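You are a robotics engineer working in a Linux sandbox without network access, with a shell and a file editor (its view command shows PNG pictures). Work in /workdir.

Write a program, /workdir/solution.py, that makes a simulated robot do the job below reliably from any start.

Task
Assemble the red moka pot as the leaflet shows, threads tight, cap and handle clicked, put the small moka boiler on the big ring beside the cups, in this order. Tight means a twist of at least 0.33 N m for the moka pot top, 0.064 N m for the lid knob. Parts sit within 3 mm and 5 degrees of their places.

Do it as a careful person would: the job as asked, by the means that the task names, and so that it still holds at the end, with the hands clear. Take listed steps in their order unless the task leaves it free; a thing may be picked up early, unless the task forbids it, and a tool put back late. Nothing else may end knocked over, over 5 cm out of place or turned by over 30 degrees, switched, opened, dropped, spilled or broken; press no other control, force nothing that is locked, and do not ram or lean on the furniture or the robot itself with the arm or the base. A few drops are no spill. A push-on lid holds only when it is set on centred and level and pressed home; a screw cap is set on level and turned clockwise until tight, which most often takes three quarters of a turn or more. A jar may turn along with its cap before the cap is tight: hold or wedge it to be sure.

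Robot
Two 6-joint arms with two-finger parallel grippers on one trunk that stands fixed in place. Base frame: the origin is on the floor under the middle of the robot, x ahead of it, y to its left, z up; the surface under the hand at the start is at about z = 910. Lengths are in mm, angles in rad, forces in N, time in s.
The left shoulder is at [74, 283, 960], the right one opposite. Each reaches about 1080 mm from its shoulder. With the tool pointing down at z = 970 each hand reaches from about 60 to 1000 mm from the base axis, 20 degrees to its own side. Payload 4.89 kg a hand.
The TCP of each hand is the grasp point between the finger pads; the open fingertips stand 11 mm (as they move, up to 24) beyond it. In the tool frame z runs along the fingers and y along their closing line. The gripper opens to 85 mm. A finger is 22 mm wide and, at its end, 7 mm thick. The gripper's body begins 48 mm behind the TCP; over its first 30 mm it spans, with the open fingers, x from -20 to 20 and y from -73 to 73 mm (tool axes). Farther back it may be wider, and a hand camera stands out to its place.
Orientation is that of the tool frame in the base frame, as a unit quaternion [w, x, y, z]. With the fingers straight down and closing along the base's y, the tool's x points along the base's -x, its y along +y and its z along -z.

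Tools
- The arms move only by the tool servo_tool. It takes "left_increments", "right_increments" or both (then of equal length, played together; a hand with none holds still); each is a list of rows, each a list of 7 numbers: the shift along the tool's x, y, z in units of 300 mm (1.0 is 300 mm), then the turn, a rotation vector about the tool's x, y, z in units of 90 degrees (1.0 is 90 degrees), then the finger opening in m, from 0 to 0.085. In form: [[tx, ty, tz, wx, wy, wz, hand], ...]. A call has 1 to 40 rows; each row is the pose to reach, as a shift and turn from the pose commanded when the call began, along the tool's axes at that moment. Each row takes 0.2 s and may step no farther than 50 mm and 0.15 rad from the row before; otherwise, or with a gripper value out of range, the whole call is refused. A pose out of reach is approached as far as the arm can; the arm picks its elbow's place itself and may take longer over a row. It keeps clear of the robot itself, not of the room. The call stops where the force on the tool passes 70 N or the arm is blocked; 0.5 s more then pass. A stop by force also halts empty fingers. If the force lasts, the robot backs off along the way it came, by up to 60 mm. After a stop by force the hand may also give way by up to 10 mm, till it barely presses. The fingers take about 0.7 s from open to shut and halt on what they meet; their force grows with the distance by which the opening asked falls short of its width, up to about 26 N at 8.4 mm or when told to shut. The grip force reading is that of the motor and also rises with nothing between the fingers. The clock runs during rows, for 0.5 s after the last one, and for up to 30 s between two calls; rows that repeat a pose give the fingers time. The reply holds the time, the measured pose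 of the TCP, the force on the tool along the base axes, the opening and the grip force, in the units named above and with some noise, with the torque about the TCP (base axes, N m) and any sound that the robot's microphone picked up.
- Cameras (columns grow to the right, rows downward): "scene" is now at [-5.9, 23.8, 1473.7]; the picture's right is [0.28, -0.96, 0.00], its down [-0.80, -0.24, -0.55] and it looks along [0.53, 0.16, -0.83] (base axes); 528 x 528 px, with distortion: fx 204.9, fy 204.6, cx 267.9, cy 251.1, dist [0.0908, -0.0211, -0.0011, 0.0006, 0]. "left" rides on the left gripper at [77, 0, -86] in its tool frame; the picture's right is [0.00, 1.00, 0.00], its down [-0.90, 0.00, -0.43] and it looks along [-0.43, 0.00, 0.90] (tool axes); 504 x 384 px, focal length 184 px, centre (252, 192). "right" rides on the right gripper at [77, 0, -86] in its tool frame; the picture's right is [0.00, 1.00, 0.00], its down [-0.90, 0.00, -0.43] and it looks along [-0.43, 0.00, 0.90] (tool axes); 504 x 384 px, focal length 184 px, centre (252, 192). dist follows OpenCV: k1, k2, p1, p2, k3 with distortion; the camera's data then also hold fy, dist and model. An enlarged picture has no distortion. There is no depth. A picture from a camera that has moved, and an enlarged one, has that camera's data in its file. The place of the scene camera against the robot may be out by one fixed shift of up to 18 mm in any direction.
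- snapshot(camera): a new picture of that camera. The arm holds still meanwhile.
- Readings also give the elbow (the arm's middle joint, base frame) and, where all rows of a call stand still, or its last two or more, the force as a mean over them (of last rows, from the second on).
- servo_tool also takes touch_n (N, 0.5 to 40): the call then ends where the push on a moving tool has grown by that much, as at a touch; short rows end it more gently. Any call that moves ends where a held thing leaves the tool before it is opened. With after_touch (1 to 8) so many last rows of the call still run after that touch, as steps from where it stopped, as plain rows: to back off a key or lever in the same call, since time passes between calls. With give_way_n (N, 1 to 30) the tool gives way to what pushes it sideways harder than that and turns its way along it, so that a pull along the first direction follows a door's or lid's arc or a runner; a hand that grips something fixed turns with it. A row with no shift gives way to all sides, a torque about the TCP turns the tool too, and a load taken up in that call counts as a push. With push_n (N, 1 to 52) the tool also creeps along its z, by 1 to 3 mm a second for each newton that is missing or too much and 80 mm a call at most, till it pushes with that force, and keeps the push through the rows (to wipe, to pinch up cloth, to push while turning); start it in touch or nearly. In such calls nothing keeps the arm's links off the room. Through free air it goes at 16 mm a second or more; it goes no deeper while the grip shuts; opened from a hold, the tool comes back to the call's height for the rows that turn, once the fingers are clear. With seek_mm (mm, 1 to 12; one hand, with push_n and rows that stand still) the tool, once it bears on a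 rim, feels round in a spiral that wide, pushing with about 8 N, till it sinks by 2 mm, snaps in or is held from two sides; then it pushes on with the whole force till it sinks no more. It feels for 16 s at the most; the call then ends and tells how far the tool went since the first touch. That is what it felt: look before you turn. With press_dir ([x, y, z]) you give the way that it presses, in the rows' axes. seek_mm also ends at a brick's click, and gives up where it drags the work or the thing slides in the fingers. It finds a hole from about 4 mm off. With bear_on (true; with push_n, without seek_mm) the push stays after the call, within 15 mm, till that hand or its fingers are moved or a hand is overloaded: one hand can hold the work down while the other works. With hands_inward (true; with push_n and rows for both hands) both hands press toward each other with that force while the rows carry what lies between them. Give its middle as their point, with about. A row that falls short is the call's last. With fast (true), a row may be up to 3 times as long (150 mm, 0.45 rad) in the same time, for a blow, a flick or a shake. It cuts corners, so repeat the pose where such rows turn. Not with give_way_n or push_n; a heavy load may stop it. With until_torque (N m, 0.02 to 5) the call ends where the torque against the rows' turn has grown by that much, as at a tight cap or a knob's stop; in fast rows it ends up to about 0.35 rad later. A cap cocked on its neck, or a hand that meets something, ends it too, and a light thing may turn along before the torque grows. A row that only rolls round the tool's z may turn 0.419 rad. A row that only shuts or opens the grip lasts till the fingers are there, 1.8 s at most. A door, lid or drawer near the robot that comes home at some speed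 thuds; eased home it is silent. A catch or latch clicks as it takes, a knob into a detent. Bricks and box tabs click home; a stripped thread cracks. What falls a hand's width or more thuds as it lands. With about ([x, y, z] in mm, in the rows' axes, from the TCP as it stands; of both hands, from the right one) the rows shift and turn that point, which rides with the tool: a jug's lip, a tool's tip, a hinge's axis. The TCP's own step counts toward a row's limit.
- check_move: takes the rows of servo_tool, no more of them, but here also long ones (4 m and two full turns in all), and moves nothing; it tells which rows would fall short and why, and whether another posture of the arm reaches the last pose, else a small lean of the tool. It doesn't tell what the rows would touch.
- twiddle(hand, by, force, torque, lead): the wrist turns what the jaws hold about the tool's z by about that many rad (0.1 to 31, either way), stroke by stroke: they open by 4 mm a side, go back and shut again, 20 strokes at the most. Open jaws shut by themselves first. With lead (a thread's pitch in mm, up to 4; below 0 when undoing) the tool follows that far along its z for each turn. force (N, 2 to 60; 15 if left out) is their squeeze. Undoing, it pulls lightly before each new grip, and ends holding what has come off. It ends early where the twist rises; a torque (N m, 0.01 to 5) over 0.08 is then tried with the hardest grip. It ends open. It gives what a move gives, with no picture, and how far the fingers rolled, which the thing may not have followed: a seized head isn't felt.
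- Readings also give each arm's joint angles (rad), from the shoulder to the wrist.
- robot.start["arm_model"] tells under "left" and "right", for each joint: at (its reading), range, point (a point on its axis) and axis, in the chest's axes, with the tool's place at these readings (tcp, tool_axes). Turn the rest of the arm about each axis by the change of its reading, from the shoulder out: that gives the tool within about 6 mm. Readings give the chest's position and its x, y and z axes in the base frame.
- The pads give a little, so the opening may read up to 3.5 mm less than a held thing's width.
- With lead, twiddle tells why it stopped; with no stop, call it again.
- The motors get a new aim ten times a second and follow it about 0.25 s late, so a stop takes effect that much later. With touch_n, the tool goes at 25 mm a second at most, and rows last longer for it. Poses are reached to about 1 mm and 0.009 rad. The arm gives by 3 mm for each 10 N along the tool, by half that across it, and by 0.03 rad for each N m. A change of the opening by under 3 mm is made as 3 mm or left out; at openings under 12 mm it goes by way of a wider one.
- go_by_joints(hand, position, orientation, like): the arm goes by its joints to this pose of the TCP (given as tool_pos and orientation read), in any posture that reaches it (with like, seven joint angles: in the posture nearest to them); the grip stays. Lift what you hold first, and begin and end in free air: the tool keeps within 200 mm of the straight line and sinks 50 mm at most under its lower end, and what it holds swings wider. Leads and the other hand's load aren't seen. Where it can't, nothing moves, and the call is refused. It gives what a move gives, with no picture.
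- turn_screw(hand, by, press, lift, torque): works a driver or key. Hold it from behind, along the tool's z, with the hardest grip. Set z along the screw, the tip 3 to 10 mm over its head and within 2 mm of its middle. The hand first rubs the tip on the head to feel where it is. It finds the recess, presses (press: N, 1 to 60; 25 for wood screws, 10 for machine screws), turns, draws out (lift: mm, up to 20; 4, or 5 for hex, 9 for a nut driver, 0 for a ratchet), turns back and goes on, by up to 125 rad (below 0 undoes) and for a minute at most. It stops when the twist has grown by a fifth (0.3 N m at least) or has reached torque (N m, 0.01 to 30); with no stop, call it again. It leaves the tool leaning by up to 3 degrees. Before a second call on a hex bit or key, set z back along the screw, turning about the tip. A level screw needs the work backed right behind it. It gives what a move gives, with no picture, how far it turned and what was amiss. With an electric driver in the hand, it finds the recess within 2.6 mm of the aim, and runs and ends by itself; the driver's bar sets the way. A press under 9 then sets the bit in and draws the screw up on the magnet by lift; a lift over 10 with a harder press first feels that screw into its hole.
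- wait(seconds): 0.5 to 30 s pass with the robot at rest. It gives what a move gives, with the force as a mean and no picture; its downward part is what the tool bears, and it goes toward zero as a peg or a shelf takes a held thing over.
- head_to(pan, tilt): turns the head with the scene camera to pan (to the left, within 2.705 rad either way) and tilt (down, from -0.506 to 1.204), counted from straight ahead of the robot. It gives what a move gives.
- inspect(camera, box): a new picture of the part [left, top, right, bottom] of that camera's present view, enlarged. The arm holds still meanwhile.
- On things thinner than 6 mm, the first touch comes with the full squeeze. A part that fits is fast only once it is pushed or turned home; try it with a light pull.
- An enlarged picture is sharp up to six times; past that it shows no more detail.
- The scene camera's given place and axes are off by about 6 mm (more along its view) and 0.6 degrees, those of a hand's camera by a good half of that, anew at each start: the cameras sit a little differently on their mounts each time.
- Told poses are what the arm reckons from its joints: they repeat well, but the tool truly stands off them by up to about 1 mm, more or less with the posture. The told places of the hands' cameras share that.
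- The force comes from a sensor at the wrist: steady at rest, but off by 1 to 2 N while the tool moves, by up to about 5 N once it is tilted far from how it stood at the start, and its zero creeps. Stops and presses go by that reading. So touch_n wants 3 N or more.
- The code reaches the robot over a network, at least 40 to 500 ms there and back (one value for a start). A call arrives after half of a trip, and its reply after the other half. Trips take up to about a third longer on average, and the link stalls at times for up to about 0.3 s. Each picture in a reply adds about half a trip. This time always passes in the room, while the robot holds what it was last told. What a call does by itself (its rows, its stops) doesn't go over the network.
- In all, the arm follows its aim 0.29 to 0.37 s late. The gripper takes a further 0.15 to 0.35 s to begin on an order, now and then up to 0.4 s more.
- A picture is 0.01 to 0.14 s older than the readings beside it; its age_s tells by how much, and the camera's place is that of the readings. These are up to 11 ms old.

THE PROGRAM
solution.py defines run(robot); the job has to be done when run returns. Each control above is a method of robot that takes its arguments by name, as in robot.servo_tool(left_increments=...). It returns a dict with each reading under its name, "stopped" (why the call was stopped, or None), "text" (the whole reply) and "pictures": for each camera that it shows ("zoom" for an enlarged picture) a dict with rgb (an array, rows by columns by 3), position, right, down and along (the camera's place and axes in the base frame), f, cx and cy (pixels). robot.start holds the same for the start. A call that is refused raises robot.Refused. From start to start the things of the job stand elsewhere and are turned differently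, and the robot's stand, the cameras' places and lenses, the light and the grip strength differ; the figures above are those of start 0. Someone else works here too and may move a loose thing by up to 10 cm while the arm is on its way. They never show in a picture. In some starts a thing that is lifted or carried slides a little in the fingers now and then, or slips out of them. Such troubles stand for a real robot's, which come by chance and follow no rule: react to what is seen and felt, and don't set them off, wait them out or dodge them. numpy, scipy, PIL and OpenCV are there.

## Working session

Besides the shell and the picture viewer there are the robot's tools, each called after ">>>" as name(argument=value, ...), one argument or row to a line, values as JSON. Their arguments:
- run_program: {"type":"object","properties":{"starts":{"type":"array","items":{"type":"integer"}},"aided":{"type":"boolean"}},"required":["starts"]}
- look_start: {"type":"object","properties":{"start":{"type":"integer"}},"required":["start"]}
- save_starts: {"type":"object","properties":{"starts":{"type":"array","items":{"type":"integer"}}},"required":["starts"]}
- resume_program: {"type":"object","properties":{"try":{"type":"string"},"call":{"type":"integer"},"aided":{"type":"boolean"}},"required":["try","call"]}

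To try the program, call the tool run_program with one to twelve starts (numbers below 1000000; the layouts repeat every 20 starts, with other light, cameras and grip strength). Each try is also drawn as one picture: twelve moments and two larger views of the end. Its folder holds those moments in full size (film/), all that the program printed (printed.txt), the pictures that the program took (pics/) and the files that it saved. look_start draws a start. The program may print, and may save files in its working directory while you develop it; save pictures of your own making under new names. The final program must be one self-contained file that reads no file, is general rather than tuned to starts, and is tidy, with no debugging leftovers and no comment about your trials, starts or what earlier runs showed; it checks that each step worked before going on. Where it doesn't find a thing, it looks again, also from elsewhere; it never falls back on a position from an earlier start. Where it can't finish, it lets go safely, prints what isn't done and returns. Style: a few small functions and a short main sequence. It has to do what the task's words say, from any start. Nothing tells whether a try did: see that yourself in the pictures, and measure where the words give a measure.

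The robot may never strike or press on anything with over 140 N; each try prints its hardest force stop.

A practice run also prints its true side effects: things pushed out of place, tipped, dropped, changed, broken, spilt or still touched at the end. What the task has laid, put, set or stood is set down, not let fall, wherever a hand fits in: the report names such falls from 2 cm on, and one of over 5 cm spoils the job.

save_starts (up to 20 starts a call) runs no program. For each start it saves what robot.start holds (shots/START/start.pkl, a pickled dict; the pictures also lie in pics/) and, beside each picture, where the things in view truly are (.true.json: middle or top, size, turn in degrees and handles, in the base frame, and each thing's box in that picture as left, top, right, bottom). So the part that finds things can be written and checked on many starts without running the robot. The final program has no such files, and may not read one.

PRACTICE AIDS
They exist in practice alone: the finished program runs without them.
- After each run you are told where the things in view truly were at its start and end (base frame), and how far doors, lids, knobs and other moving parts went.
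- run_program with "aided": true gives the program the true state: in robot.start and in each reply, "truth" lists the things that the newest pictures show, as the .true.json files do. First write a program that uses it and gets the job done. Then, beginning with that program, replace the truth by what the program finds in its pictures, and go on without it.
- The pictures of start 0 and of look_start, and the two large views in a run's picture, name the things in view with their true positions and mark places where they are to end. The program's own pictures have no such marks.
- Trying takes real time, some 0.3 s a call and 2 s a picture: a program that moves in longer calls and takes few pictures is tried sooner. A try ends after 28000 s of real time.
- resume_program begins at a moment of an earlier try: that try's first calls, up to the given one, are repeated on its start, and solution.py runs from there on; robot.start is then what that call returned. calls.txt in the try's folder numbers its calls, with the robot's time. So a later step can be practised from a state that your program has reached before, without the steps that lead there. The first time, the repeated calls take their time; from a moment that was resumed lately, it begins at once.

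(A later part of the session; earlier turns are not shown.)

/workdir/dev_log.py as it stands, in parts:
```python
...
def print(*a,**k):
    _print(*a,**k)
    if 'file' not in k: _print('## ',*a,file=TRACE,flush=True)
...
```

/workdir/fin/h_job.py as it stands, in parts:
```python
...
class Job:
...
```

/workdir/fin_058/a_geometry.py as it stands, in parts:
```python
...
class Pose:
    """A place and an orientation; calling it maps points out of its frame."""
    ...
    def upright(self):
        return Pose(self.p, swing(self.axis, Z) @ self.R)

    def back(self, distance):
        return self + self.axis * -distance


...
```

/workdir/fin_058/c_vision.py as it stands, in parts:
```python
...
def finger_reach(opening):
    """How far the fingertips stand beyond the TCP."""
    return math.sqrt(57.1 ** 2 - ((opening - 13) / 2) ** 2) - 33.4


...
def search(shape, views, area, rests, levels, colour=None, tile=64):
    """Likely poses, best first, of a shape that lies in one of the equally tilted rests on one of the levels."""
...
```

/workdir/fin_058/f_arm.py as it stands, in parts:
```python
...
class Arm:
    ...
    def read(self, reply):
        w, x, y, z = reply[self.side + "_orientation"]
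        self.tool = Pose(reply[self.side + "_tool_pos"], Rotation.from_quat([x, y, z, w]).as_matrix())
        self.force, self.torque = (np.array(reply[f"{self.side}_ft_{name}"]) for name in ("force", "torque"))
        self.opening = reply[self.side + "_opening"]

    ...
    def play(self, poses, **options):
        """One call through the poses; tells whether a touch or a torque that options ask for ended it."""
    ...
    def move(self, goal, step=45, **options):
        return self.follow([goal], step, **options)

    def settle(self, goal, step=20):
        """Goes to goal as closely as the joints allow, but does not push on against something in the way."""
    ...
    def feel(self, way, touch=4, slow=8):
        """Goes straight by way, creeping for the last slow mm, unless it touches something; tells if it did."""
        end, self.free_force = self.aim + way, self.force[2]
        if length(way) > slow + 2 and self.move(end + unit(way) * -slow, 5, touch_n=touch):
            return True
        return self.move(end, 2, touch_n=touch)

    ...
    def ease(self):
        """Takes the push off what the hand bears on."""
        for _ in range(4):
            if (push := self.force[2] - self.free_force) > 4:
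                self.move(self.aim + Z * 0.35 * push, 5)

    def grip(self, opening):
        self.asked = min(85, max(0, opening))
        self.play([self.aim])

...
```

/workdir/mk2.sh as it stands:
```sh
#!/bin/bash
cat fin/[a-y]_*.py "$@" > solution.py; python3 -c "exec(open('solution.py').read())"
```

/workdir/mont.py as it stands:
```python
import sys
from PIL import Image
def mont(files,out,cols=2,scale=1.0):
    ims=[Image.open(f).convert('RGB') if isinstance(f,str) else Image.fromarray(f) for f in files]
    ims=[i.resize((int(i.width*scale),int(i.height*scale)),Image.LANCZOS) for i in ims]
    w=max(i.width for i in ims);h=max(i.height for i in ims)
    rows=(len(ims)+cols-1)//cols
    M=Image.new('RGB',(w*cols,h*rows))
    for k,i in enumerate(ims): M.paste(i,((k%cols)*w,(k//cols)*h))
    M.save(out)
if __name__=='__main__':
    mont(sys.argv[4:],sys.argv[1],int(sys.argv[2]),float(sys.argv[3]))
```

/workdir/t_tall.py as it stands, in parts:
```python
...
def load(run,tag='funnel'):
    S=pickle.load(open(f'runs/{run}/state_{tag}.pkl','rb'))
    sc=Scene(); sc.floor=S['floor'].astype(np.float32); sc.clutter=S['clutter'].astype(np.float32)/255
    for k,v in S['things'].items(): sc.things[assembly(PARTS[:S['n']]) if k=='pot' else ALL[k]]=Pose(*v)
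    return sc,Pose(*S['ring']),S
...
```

```bash
cd /workdir; python3 - <<'E'
import glob,re
for f in sorted(glob.glob('runs/*/trace.txt')):
    L=open(f).read().split('\n')
    fits=[(i,l) for i,l in enumerate(L) if 'fit_on_pot cap' in l or 'see_on_pot cap ' in l and 'true' in l]
    if not fits: continue
    m=re.search(r'foot (\d+\.\d)',fits[-1][1])
    if m and float(m.group(1))>1013 and any('install handle' in l for l in L):
        i0=max(i for i,l in enumerate(L) if '> put_in' in l and ' cap' in l)
        print('=====',f)
        for l in L[i0:fits[-1][0]+1]:
            if 'inspect' not in l and 'check_hold' not in l: print(re.sub(r' T \[.*?\]| J6 \S+','',l)[:190])
E
```

```text
===== runs/040_start13/trace.txt
  # > put_in left cap  real 982 cpu 164
333 484.4 l 3  [524.0, 108.6, 1042.7] F [0.2, -0.6, -2.1] g 19.3 27.5 
334 488.7 l 18  [621.7, 119.3, 1081.2] F [0.2, -0.2, -0.9] g 19.3 26.6 
336 490.1 l 2  [621.7, 119.4, 1076.2] F [0.4, -0.2, -0.8] g 19.3 27.1 
337 491.6 l 4 touch_n=4 [621.5, 119.8, 1060.3] F [0.6, -0.8, -0.8] g 19.3 26.8 
338 492.4 l 1 touch_n=4 [621.5, 119.8, 1060.4] F [0.6, -0.6, -0.7] g 19.3 27.0 
339 493.4 l 2  [620.5, 119.4, 1059.0] F [0.7, -0.3, -1.2] g 19.3 26.5 
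340 494.5 l 2  [621.4, 120.0, 1060.3] F [0.7, -0.2, -1.2] g 19.3 27.3 
341 496.9 l 10 touch_n=4 [621.0, 119.6, 1046.2] F [0.5, 0.0, 0.1] g 19.3 27.0 stopped in row 9 (left hand): the force on the tool changed by as much as was asked; the commanded pose now lies
  # release cap foot [ 617.2  119.5 1014.3] tilt 0.0
342 498.7 l 1  [621.0, 119.6, 1046.2] F [0.6, 0.1, -0.7] g 26.0 0.0 
343 499.9 l 3  [624.6, 119.7, 1069.3] F [0.4, -0.2, -1.6] g 26.0 0.0 
  # > see_on_pot cap real 999 cpu 165
344 501.0 l 2  [624.7, 119.7, 1081.2] F [0.7, 0.0, -1.6] g 26.0 0.0 
345 502.4 l 4  [673.4, 197.2, 1110.9] F [-0.1, -0.2, -1.6] g 26.0 0.1 
347 504.4 l 6  [673.4, 41.4, 1110.6] F [0.5, 0.3, -1.7] g 26.0 0.1 
  # fit_on_pot cap 0.65 at [ 617.5  119.8 1014.3] d [0.3 0.5 1.2] rot [-0.1 -0.3 -0. ] tilt 0.3 yaw 179 true [617.0, 120.0] foot 1014.0 tilt 0 yaw 9.0
  # > click left cap real 1003 cpu 165
349 506.6 l 6  [617.0, 119.6, 1078.9] F [0.6, -0.4, -1.2] g 0.0 27.3 
350 507.6 l 2  [617.3, 119.8, 1061.6] F [0.8, 0.5, -1.1] g 0.0 26.5 
351 509.5 l 7 touch_n=4 [618.2, 119.8, 1054.2] F [0.5, 0.2, -0.2] g 0.0 25.1 heard: snap | stopped in row 6 (left hand): the force on the tool changed by as much as was asked; the commanded 
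352 510.9 l 4 push_n=16 [617.9, 119.7, 1054.0] F [1.1, 1.3, 15.8] g 0.0 24.8 
353 512.1 l 3  [618.2, 119.7, 1054.1] F [0.3, 0.3, 3.2] g 0.0 24.9 
354 513.2 l 2  [618.2, 119.7, 1054.1] F [0.4, 0.3, 1.9] g 0.0 25.5 
355 514.2 l 2  [617.9, 120.0, 1083.6] F [0.0, 0.6, -1.9] g 0.0 26.6 
  # > see_on_pot cap real 1013 cpu 165
356 515.7 l 4  [673.1, 197.5, 1110.1] F [-0.5, -0.9, -1.3] g 0.0 26.9 
358 517.6 l 6  [673.0, 41.3, 1110.2] F [0.0, 0.6, -1.0] g 0.0 26.9 
  # fit_on_pot cap 0.72 at [ 617.3  119.7 1014.5] d [0.2 0.5 1.4] rot [-0.  -0.2 -0. ] tilt 0.2 yaw 179 true [617.0, 120.0] foot 1014.0 tilt 0 yaw 9.0
===== runs/045_start105/trace.txt
  # > put_in left cap  real 851 cpu 95
372 591.5 l 3  [365.2, -71.0, 1019.9] F [0.4, -0.6, 0.0] g 19.6 24.8 
373 595.1 l 14  [411.0, 4.7, 1079.4] F [0.1, -0.3, 0.4] g 19.6 25.0 
375 596.5 l 2  [411.0, 4.7, 1074.3] F [0.1, 0.0, 0.0] g 19.6 24.6 
376 598.1 l 4 touch_n=4 [411.0, 4.8, 1058.3] F [-0.1, -0.1, 0.2] g 19.6 24.7 
377 599.0 l 1 touch_n=4 [411.0, 4.8, 1058.4] F [0.1, 0.2, 0.3] g 19.6 25.0 
378 600.2 l 2  [411.0, 4.8, 1058.4] F [0.1, 0.2, 0.2] g 19.6 24.9 
379 602.7 l 10 touch_n=4 [411.4, 4.5, 1044.0] F [-0.1, -0.1, 1.1] g 19.6 24.5 stopped in row 10 (left hand): the force on the tool changed by as much as was asked; the commanded pose now lie
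  # release cap foot [ 417.6    2.9 1012.6] tilt 0.1
380 604.5 l 1  [411.4, 4.5, 1044.0] F [-0.1, -0.4, 0.1] g 26.4 0.1 heard: snap
381 605.9 l 3  [407.5, 4.3, 1066.6] F [0.4, -0.1, -0.3] g 26.4 0.0 
  # > see_on_pot cap real 866 cpu 95
382 607.1 l 2  [407.4, 4.4, 1079.9] F [0.4, -0.5, 0.2] g 26.4 0.0 
383 608.9 l 5  [473.8, 80.8, 1109.6] F [-0.1, -0.4, 0.0] g 26.4 0.0 
385 610.9 l 6  [472.5, -74.8, 1109.9] F [0.1, -0.2, 0.0] g 26.4 0.0 
  # fit_on_pot cap 0.45 at [ 416.6    3.  1013.6] d [ 0.3 -0.1  1.9] rot [-0.5 -0.2 -0. ] tilt 0.6 yaw -180 true [417.0, 5.0] foot 1014.0 tilt 0 yaw 157.0
  # > click left cap real 870 cpu 95
387 613.2 l 6  [416.6, 3.2, 1078.4] F [0.4, -0.4, -0.2] g 0.0 23.4 
388 614.4 l 2  [416.6, 3.0, 1060.5] F [-0.2, 0.0, 0.6] g 0.0 23.4 
389 616.3 l 7 touch_n=4 [416.6, 3.3, 1053.3] F [0.4, 0.0, 1.3] g 0.0 23.1 stopped in row 7 (left hand): the force on the tool changed by as much as was asked; the commanded pose now lies on 
390 617.9 l 4 push_n=16 [416.6, 3.1, 1053.1] F [-0.8, 1.3, 16.2] g 0.0 22.4 
391 619.2 l 3  [416.7, 3.1, 1053.3] F [0.1, 0.4, 3.2] g 0.0 22.2 
392 620.4 l 2  [416.6, 2.9, 1082.0] F [0.6, 0.0, 0.2] g 0.0 23.4 
  # > see_on_pot cap real 881 cpu 95
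393 622.0 l 4  [472.9, -74.4, 1108.8] F [0.2, 0.4, -0.2] g 0.0 23.4 
395 624.1 l 6  [472.6, 81.3, 1108.7] F [0.0, -0.3, 0.2] g 0.0 23.3 
  # fit_on_pot cap 0.52 at [ 416.9    2.8 1013.2] d [ 0.5 -0.4  1.5] rot [-0.3  0.3  0. ] tilt 0.4 yaw -180 true [417.0, 5.0] foot 1014.0 tilt 0 yaw 157.0
===== runs/052_start159/trace.txt
  # > put_in left cap  real 1091 cpu 107
369 630.1 l 2  [353.8, -105.9, 984.7] F [-0.2, -0.4, 0.4] g 19.6 27.7 
370 636.6 l 28  [523.8, 32.3, 1080.2] F [-0.7, -0.3, 0.7] g 19.6 27.5 
372 638.4 l 2  [525.0, 31.1, 1075.1] F [-0.1, -0.5, 0.8] g 19.6 27.8 
373 640.0 l 4 touch_n=4 [525.2, 31.3, 1059.4] F [-0.8, -1.0, 0.4] g 19.6 27.7 
374 641.1 l 1 touch_n=4 [525.1, 31.3, 1059.5] F [-0.5, -1.3, 0.5] g 19.6 27.3 
375 642.4 l 2  [525.1, 31.3, 1059.5] F [-0.4, -1.3, 0.3] g 19.6 27.9 
376 645.1 l 10 touch_n=4 [524.9, 31.9, 1045.4] F [-0.4, -1.4, 1.3] g 19.6 28.0 stopped in row 9 (left hand): the force on the tool changed by as much as was asked; the commanded pose now lie
  # release cap foot [ 520.1   32.4 1013.8] tilt 0.2
377 646.6 l 1  [524.9, 31.9, 1045.4] F [-0.6, -1.2, 0.4] g 27.2 0.1 heard: snap
378 648.1 l 3  [528.5, 32.0, 1068.4] F [-0.1, -0.5, 0.2] g 27.2 0.1 
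  # > see_on_pot cap real 1116 cpu 107
379 649.4 l 2  [528.6, 32.3, 1081.0] F [-0.1, -0.4, 0.0] g 27.2 0.0 
380 651.1 l 4  [575.9, -46.1, 1110.1] F [-1.0, -0.3, 0.1] g 27.2 0.0 
382 653.5 l 6  [576.8, 109.7, 1110.5] F [-0.8, -0.2, 0.2] g 27.2 0.1 
  # fit_on_pot cap 0.68 at [ 520.3   32.3 1013.9] d [-0.1  0.3  1.4] rot [ 0.1 -0.4 -0. ] tilt 0.4 yaw -180 true [520.0, 32.0] foot 1014.0 tilt 0 yaw -2.0
  # > click left cap real 1123 cpu 108
384 656.1 l 6  [520.7, 32.0, 1078.3] F [-0.1, -0.2, 0.2] g 0.0 24.9 
385 657.4 l 2  [520.6, 33.0, 1061.8] F [-0.1, -0.3, 0.5] g 0.0 24.9 
386 659.4 l 7 touch_n=4 [520.4, 32.9, 1053.9] F [-0.2, -0.6, 2.1] g 0.0 21.8 stopped in row 6 (left hand): the force on the tool changed by as much as was asked; the commanded pose now lies 
387 661.0 l 4 push_n=16 [520.5, 32.8, 1053.8] F [-1.7, 0.9, 16.0] g 0.0 22.1 
388 662.5 l 3  [520.5, 32.8, 1053.9] F [-0.6, -0.3, 3.6] g 0.0 22.9 
389 663.7 l 2  [519.9, 32.9, 1082.5] F [0.0, -0.7, 0.6] g 0.0 24.9 
  # > see_on_pot cap real 1138 cpu 108
390 665.4 l 4  [577.1, 109.2, 1109.9] F [0.1, -0.9, 0.6] g 0.0 24.3 
392 667.8 l 6  [576.4, -46.1, 1110.0] F [0.0, 0.3, -0.1] g 0.0 24.4 
  # fit_on_pot cap 0.71 at [ 520.3   32.1 1013.8] d [-0.1  0.1  1.2] rot [ 0.  -0.2 -0. ] tilt 0.2 yaw -180 true [520.0, 32.0] foot 1014.0 tilt 0 yaw -2.0
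```

```bash
cd /workdir; python3 - <<'E'
import glob
from mont import mont
import cv2,numpy as np
from PIL import Image
fs=sorted(glob.glob('runs/060_start223/pics/*_zoom.png'),key=lambda f:int(f.split('/')[-1].split('_')[0]))
print(len(fs))
ims=[]
for f in fs[24:122]:
    a=np.array(Image.open(f).convert('RGB').resize((147,112))); cv2.putText(a,f.split('/')[-1][:3],(3,14),0,.45,(255,255,0),1); ims.append(a)
mont(ims,'pics/m223.png',11,1.0)
E
```

```text
148
```

View /workdir/pics/m223.png

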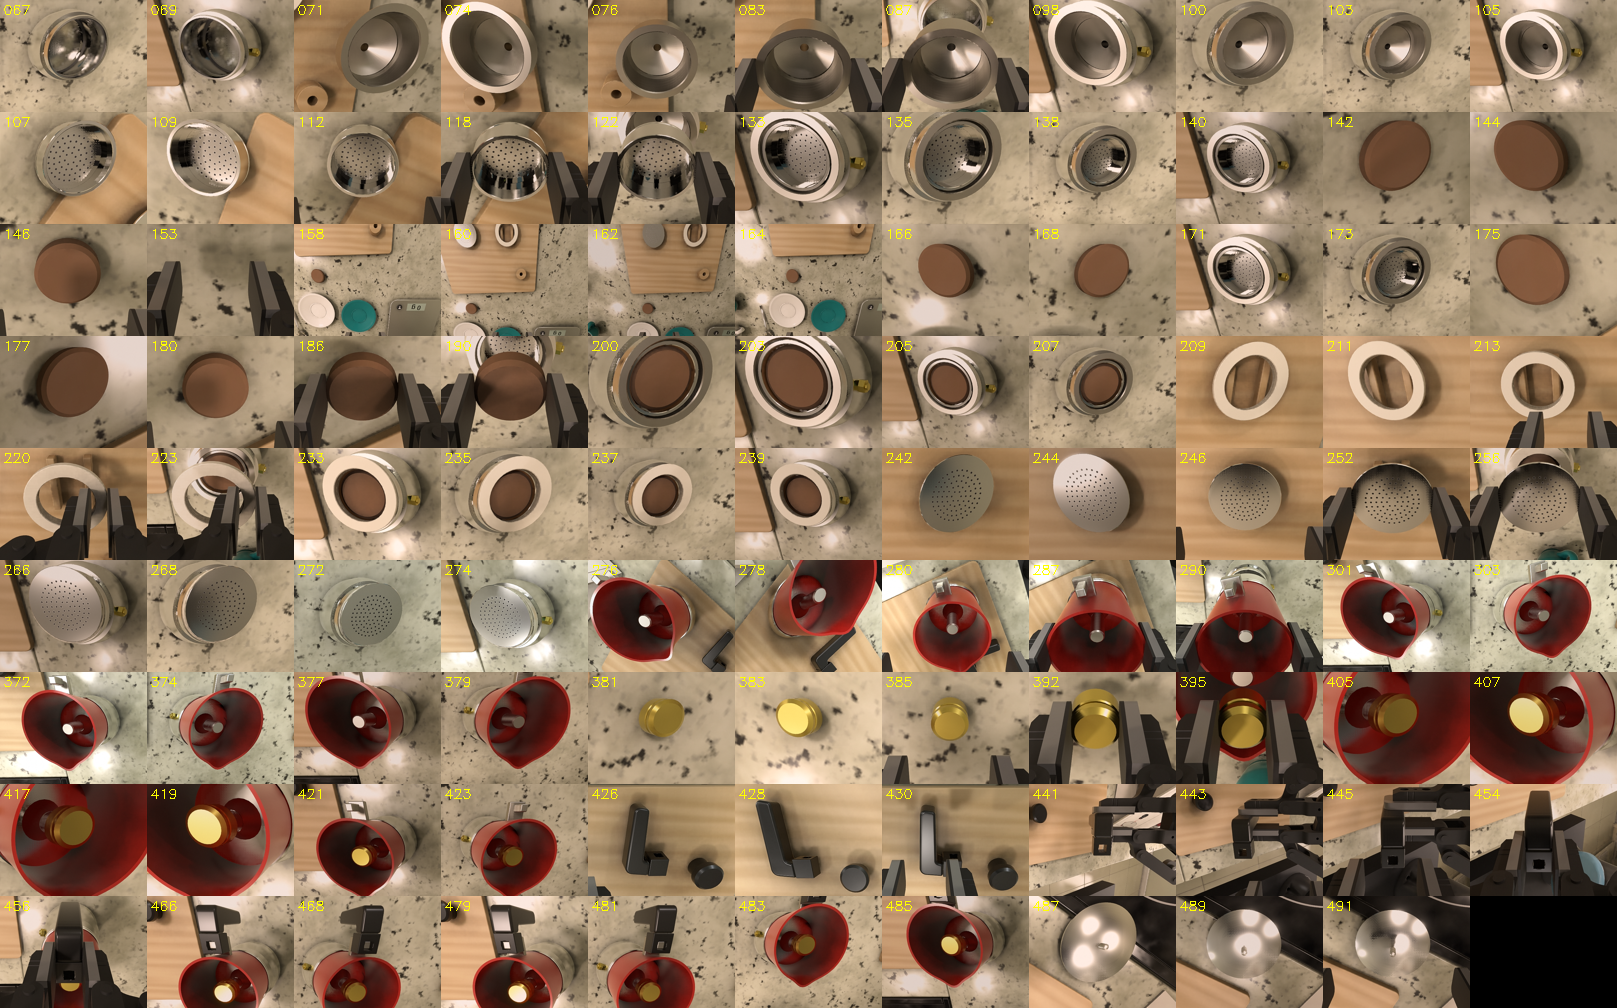

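```bash
cd /workdir; cp solution.py final_060.py; cmp solution.py runs/060_start230/solution.py && echo same; python3 - <<'E'
import glob,json,numpy as np
from PIL import Image
d='runs/060_start230/'
fs=sorted(glob.glob(d+'pics/*_zoom.png'),key=lambda f:int(f.split('/')[-1].split('_')[0]))
calls=[l.split() for l in open(d+'calls.txt')]
ins=[int(c[0]) for c in calls if c[-1]=='inspect']
for f,c in zip(fs,ins):
    a=np.array(Image.open(f).convert('RGB')).astype(float); r,g,b=a.transpose(2,0,1)
    gold=((g>1.8*b)&(r<1.6*g)&(g>70)).mean(); red=((r>2*g)&(r>50)).mean()
    if gold>0.02 and red>0.2: print(f,c,round(gold,3),round(red,2),np.round(json.load(open(f[:-3]+'json'))['position']))
E
sed -n 1,60p fin/e_scene.py | grep -n "def \|self\.[a-z_]* =" | head -20; grep -n "^CAP\|PRESS_POINTS" -A2 fin/d_parts.py
```

```text
same
10:    def __init__(self):
11:        self.floor = np.full(self.SIZE, COUNTER, np.float32)
12:        self.clutter = np.zeros(self.SIZE, np.float32)
13:        self.back = np.zeros(self.SIZE, bool)
14:        self.things, self.last_seen = {}, {}
15:        self.snapped = False    # whether a snap was heard since the last part was put in
17:    def lose(self, thing):
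21:    def things_at(self, point):
24:    def map_surfaces(self, views):
28:        self.clutter = np.clip((0.65 - bare[::2, ::2]) / 0.4, 0, 1).astype(np.float32)
39:    def fence_off(self, ring):
42:        self.back = (offsets[..., 0] > 60) & (np.linalg.norm(offsets, axis=-1) > 160)
44:    def cells(self, points):
47:    def lookup(self, image, points):
51:    def heights(self, without=(), margin=3):
82:CAP = Thing(
83-    "cap",
84-    Shape(Turned((6.5, 0, 1), (9.8, 0.2, 1), (9.8, 14, 1), (7.8, 16, 1), (0, 16, 0), (0, 11, 0), (6.5, 11, 0))),
--
110:PRESS_POINTS = {CAP: (0, 0, 16), HANDLE: (6.5, 0, 15.5)}
111-
112-CUP = Shape(Turned((0, 0, 0), (17, 0, 0), (27, 12, 0), (30, 28, 0), (30.5, 55, 0.5), (29, 56.5, 1), (26.8, 55.3, 1),
```

```bash
cd /workdir; python3 - <<'E'
import glob,json,numpy as np,cv2
from PIL import Image
from mont import mont
d='runs/060_start230/'
fs=sorted(glob.glob(d+'pics/*_zoom.png'),key=lambda f:int(f.split('/')[-1].split('_')[0]))
calls=[l.split() for l in open(d+'calls.txt')]
ins=[int(c[0]) for c in calls if c[-1]=='inspect']
ims=[]
for f,c in list(zip(fs,ins))[-62:-40]:
    a=np.array(Image.open(f).convert('RGB').resize((147,112))); cv2.putText(a,str(c),(3,14),0,.5,(0,255,0),2); ims.append(a)
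mont(ims,'pics/m230.png',8,1.0)
E
```

```text
(no output)
```

View /workdir/pics/m230.png

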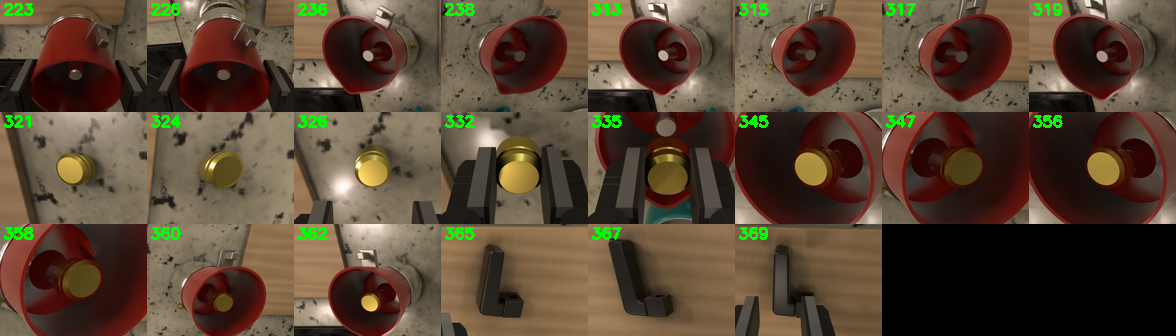

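```bash
cd /workdir; cat > dev_x3.py <<'E'


def run(robot):
    job = Job(robot)
    arm = min(job.arms, key=lambda a: a.tool.p[2])
    def truth(tag):
        r = robot.snapshot(camera=arm.side); t = r["truth"]; t = t["things"] if isinstance(t, dict) else t
        print(tag, "F", arm.force, [(x["name"], x["centre"]) for x in t if x["name"] in ("splash cap", "moka pot top", "small moka boiler")])
        return next(np.array(x["centre"], float) for x in t if x["name"] == "splash cap")
    c = truth("start")
    top = Pose(c + Z * 8, arm.upright())
    tool = (top + Z * -9).back(finger_reach(20))
    arm.asked = 28
    arm.move(Pose(arm.aim.p + Z * 10, arm.upright())); arm.settle(tool.back(60)); arm.settle(tool.back(25))
    print("touch", arm.feel(Z * -25)); arm.grip(0); print("opening", arm.opening)
    truth("gripped")
    for k in range(4):
        arm.move(arm.aim + Z * 3, 1); truth(f"pulled {3 * k + 3}")
    arm.move(arm.aim + Z * -12, 1); arm.grip(28); arm.move(arm.aim + Z * 35); truth("let go")
    arm.grip(0); arm.feel(Z * -40, slow=40)
    for push in 22, 34, 46:
        arm.play([arm.aim] * 5, push_n=push); print(push, arm.force, arm.tool.p, "snap", job.scene.snapped)
    arm.ease(); arm.move(arm.aim + Z * 30); truth("pushed")
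E
./mk2.sh dev_x3.py
```

```text
(no output)
```

>>> resume_program(
  try="060_start230",
  call=358,
  aided=true,
)

```text
start 230: the program ran to its end; ended at 633 s after 30 calls; force stops 0; side effects: none; picture: runs/061_start230/film.png
truly, at the start (base frame, mm): small moka boiler middle [617.0, 17.0, 939.0], turned -171.0 degrees; moka pot funnel middle [582.0, 466.0, 936.0], turned 28.0 degrees; sieve insert middle [425.0, 267.0, 918.0], turned -125.0 degrees; coffee pad middle [513.0, 76.0, 922.0], turned 108.0 degrees; rubber gasket middle [526.0, 265.0, 929.0], turned -91.0 degrees; filter disc middle [525.0, 165.0, 928.0], turned -91.0 degrees; moka pot lid middle [657.0, -256.0, 926.0], turned -164.0 degrees; moka pot top middle [644.0, -121.0, 957.0], turned 155.0 degrees; splash cap middle [493.0, -26.0, 918.0], turned -39.0 degrees; moka pot handle middle [487.0, -161.0, 926.0], turned -90.0 degrees; lid knob middle [574.0, -206.0, 928.0], turned 116.0 degrees; big ring beside the cups top [845.0, -245.0, 912.0], turned -90.0 degrees; short beech board middle [540.0, -175.0, 914.0], turned -90.0 degrees; long beech board middle [570.0, 214.0, 924.0], turned -91.0 degrees; moka pot leaflet middle [543.0, -541.0, 1043.0], turned -98.0 degrees; oven mode dial middle [425.0, -280.0, 802.0], turned to 0.0 degrees (shut 0.0, open 270.0)
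truly, at the end (base frame, mm): small moka boiler middle [619.0, 13.0, 939.0], turned 48.0 degrees; moka pot lid middle [657.0, -256.0, 926.0], turned -164.0 degrees; moka pot top middle [613.0, 14.0, 997.0], turned 179.0 degrees; splash cap middle [617.0, 14.0, 1022.0], turned -25.0 degrees; moka pot handle middle [487.0, -161.0, 926.0], turned -90.0 degrees; lid knob middle [574.0, -206.0, 928.0], turned 116.0 degrees; big ring beside the cups top [845.0, -245.0, 912.0], turned -90.0 degrees; espresso cup middle [745.0, 30.0, 938.0], turned 150.0 degrees; short beech board middle [540.0, -175.0, 914.0], turned -90.0 degrees; long beech board middle [570.0, 214.0, 924.0], turned -91.0 degrees; espresso cup middle [850.0, 20.0, 938.0], turned 110.0 degrees; saucer middle [780.0, 210.0, 918.0], turned -90.0 degrees; teaspoon middle [830.0, 125.0, 917.0], turned 5.0 degrees; moka pot leaflet middle [543.0, -541.0, 1043.0], turned -98.0 degrees; top cutlery unit drawer middle [640.0, 152.0, 780.0], slid to 0.0 (shut 0.0, open 475.0); sugar bowl lid middle [985.0, 95.0, 986.0], turned -90.0 degrees
truly, parts that move: oven mode dial turns from 0 (shut) to 270 (open) degrees: 0 at the start, 0 to 0 on the way, 0 at the end; swing-top jar lid turns from 0 (shut) to 192 (open) degrees: 192 at the start, 192 to 192 on the way, 192 at the end; espresso maker lid turns from 0 (shut) to 108 (open) degrees: -0 at the start, -0 to -0 on the way, -0 at the end; pantry cupboard drawer slides from 0 (shut) to 475 (open) mm: 0 at the start, 0 to 0 on the way, 0 at the end; top cutlery unit drawer slides from 0 (shut) to 475 (open) mm: 0 at the start, 0 to 0 on the way, 0 at the end
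start F [ 0.3 -0.3  0.8] [('small moka boiler', [617.0, 13.0, 939.0]), ('moka pot top', [611.0, 14.0, 997.0]), ('splash cap', [616.0, 15.0, 1022.0])]
touch False
opening 19.6
gripped F [ 0.3 -0.5  0.4] [('small moka boiler', [617.0, 13.0, 939.0]), ('moka pot top', [611.0, 14.0, 997.0]), ('splash cap', [616.0, 15.0, 1022.0])]
pulled 3 F [-0.1  0.  -3.7] [('small moka boiler', [617.0, 13.0, 941.0]), ('moka pot top', [611.0, 15.0, 999.0]), ('splash cap', [616.0, 15.0, 1024.0])]
pulled 6 F [-0.5  0.3 -3.4] [('small moka boiler', [617.0, 13.0, 944.0]), ('moka pot top', [611.0, 15.0, 1002.0]), ('splash cap', [616.0, 15.0, 1026.0])]
pulled 9 F [ 0.1  0.4 -3.6] [('small moka boiler', [618.0, 13.0, 946.0]), ('moka pot top', [612.0, 15.0, 1004.0]), ('splash cap', [616.0, 15.0, 1029.0])]
pulled 12 F [ 0.2  0.5 -4. ] [('small moka boiler', [618.0, 13.0, 951.0]), ('moka pot top', [612.0, 14.0, 1009.0]), ('splash cap', [617.0, 15.0, 1033.0])]
let go F [ 0.  -0.1  0.6] [('small moka boiler', [618.0, 13.0, 939.0]), ('moka pot top', [612.0, 15.0, 997.0]), ('splash cap', [617.0, 15.0, 1022.0])]
22 [-1.8  1.3 22.7] [ 616.2   15.4 1053.2] snap False
34 [-3.   2.1 32.5] [ 616.3   15.4 1053.1] snap False
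46 [-4.   3.  44.6] [ 616.3   15.3 1053.1] snap False
pushed F [-0.1  0.2 -0.2] [('small moka boiler', [619.0, 13.0, 939.0]), ('moka pot top', [613.0, 14.0, 997.0]), ('splash cap', [617.0, 14.0, 1022.0])]
```

```bash
cd /workdir; ./mk2.sh; cmp solution.py runs/060_start230/solution.py && cmp solution.py runs/059_start212/solution.py && echo "identical to validated build"; awk 'length>120' solution.py | wc -l; grep -n -i -E "pickle|open\(|truth|debug|trial|run [0-9]|start [0-9]|TODO|earlier" solution.py; sed -n 1,24p solution.py; grep -n "#" solution.py | grep -v -- "----" | cut -c1-150; python3 -m pyflakes solution.py 2>&1 | head; for s in 221 223 225 226 227 228 230 231 4017 51234; do echo "$s: $(grep -c Trouble runs/060_start$s/printed.txt) $(tail -1 runs/060_start$s/printed.txt)"; done
```

```text
identical to validated build
0
"""Assembles the red moka pot and stands it on the big hob ring beside the cups.

Things are found by fitting their edges to pictures from the hand cameras. Lengths are in mm,
angles in rad, forces in N and torques in N m.
"""
import itertools
import math
import re
from dataclasses import dataclass
from functools import cached_property, lru_cache

import cv2
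import numpy as np
from scipy.optimize import least_squares
from scipy.spatial import ConvexHull
from scipy.spatial.transform import Rotation

COUNTER = 910.0
BOARD = COUNTER + 8
X, Y, Z = np.eye(3)
DOWN = np.diag([-1.0, 1.0, -1.0])


class Trouble(Exception):
507:    colour: tuple = None    # a point on it, and the least and most of View.colours there
509:    width: float = 0        # between the fingers
510:    seat: Pose = Pose()     # in the finished pot, from the boiler's foot
511:    host: "Thing" = None    # the part that takes it
512:    entered: float = 0      # its foot sinks below this height only if it goes in
513:    lean: float = 0.35      # most lean of the hand with which it can still be put in
515:    loose: float = 0        # how much higher it sits before it is screwed or pressed home
516:    rests: tuple = (0, math.pi / 2, math.pi)    # tilts at which it can lie, the usual one first
517:    pitches: tuple = ()     # turns about its y axis at which it can lie too
518:    keyed: bool = False     # whether its turn about its own axis shows
519:    lift: float = 15        # height at which it is looked at in the hand
520:    clarity: float = 1      # share of the usual score that is asked of its fits
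533:SOCKET_HOLDS = [Pose([6.5, 0, 3], turn(Z * angle) @ DOWN) for angle in (math.pi, 0)]    # the first shows it better
637:        self.snapped = False    # whether a snap was heard since the last part was put in
720:WIDE_BOX = [110, 0, 394, 216]   # the part of a hand camera's view that the fingers leave free
721:WRIST = 242     # behind the TCP
723:PAN_LIMIT = -0.92   # farther outward, the shoulder's housing swings out to the counter's edge
746:        self.load = None    # the part in the hand, and its pose in the tool frame
749:        self.aim, self.asked = self.tool, min(85, self.opening)     # what the arm was last told
1045:SURVEY = {  # place of the tool, its outward tilt and its yaw
1053:FAINT, SEEN, SURE, CLEAR = 0.2, 0.28, 0.36, 0.45    # scores of a fit
1197:RUN_UP = 130    # from where a hand comes in to take something from the other one
1403:            arm.move(arm.aim.back(70), 10)  # out from under what overhangs it, the way the hand came in
1485:        if hold is None or inside.axis[2] < -0.4:   # the giver would lean into the taker's way
python3.13: No module named pyflakes
221: 0 The moka pot is assembled and stands on the ring.
223: 1 The moka pot is assembled and stands on the ring.
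225: 2 The moka pot is assembled and stands on the ring.
226: 0 The moka pot is assembled and stands on the ring.
227: 0 The moka pot is assembled and stands on the ring.
228: 0 The moka pot is assembled and stands on the ring.
230: 0 The moka pot is assembled and stands on the ring.
231: 2 The moka pot is assembled and stands on the ring.
4017: 1 The moka pot is assembled and stands on the ring.
51234: 0 The moka pot is assembled and stands on the ring.
```

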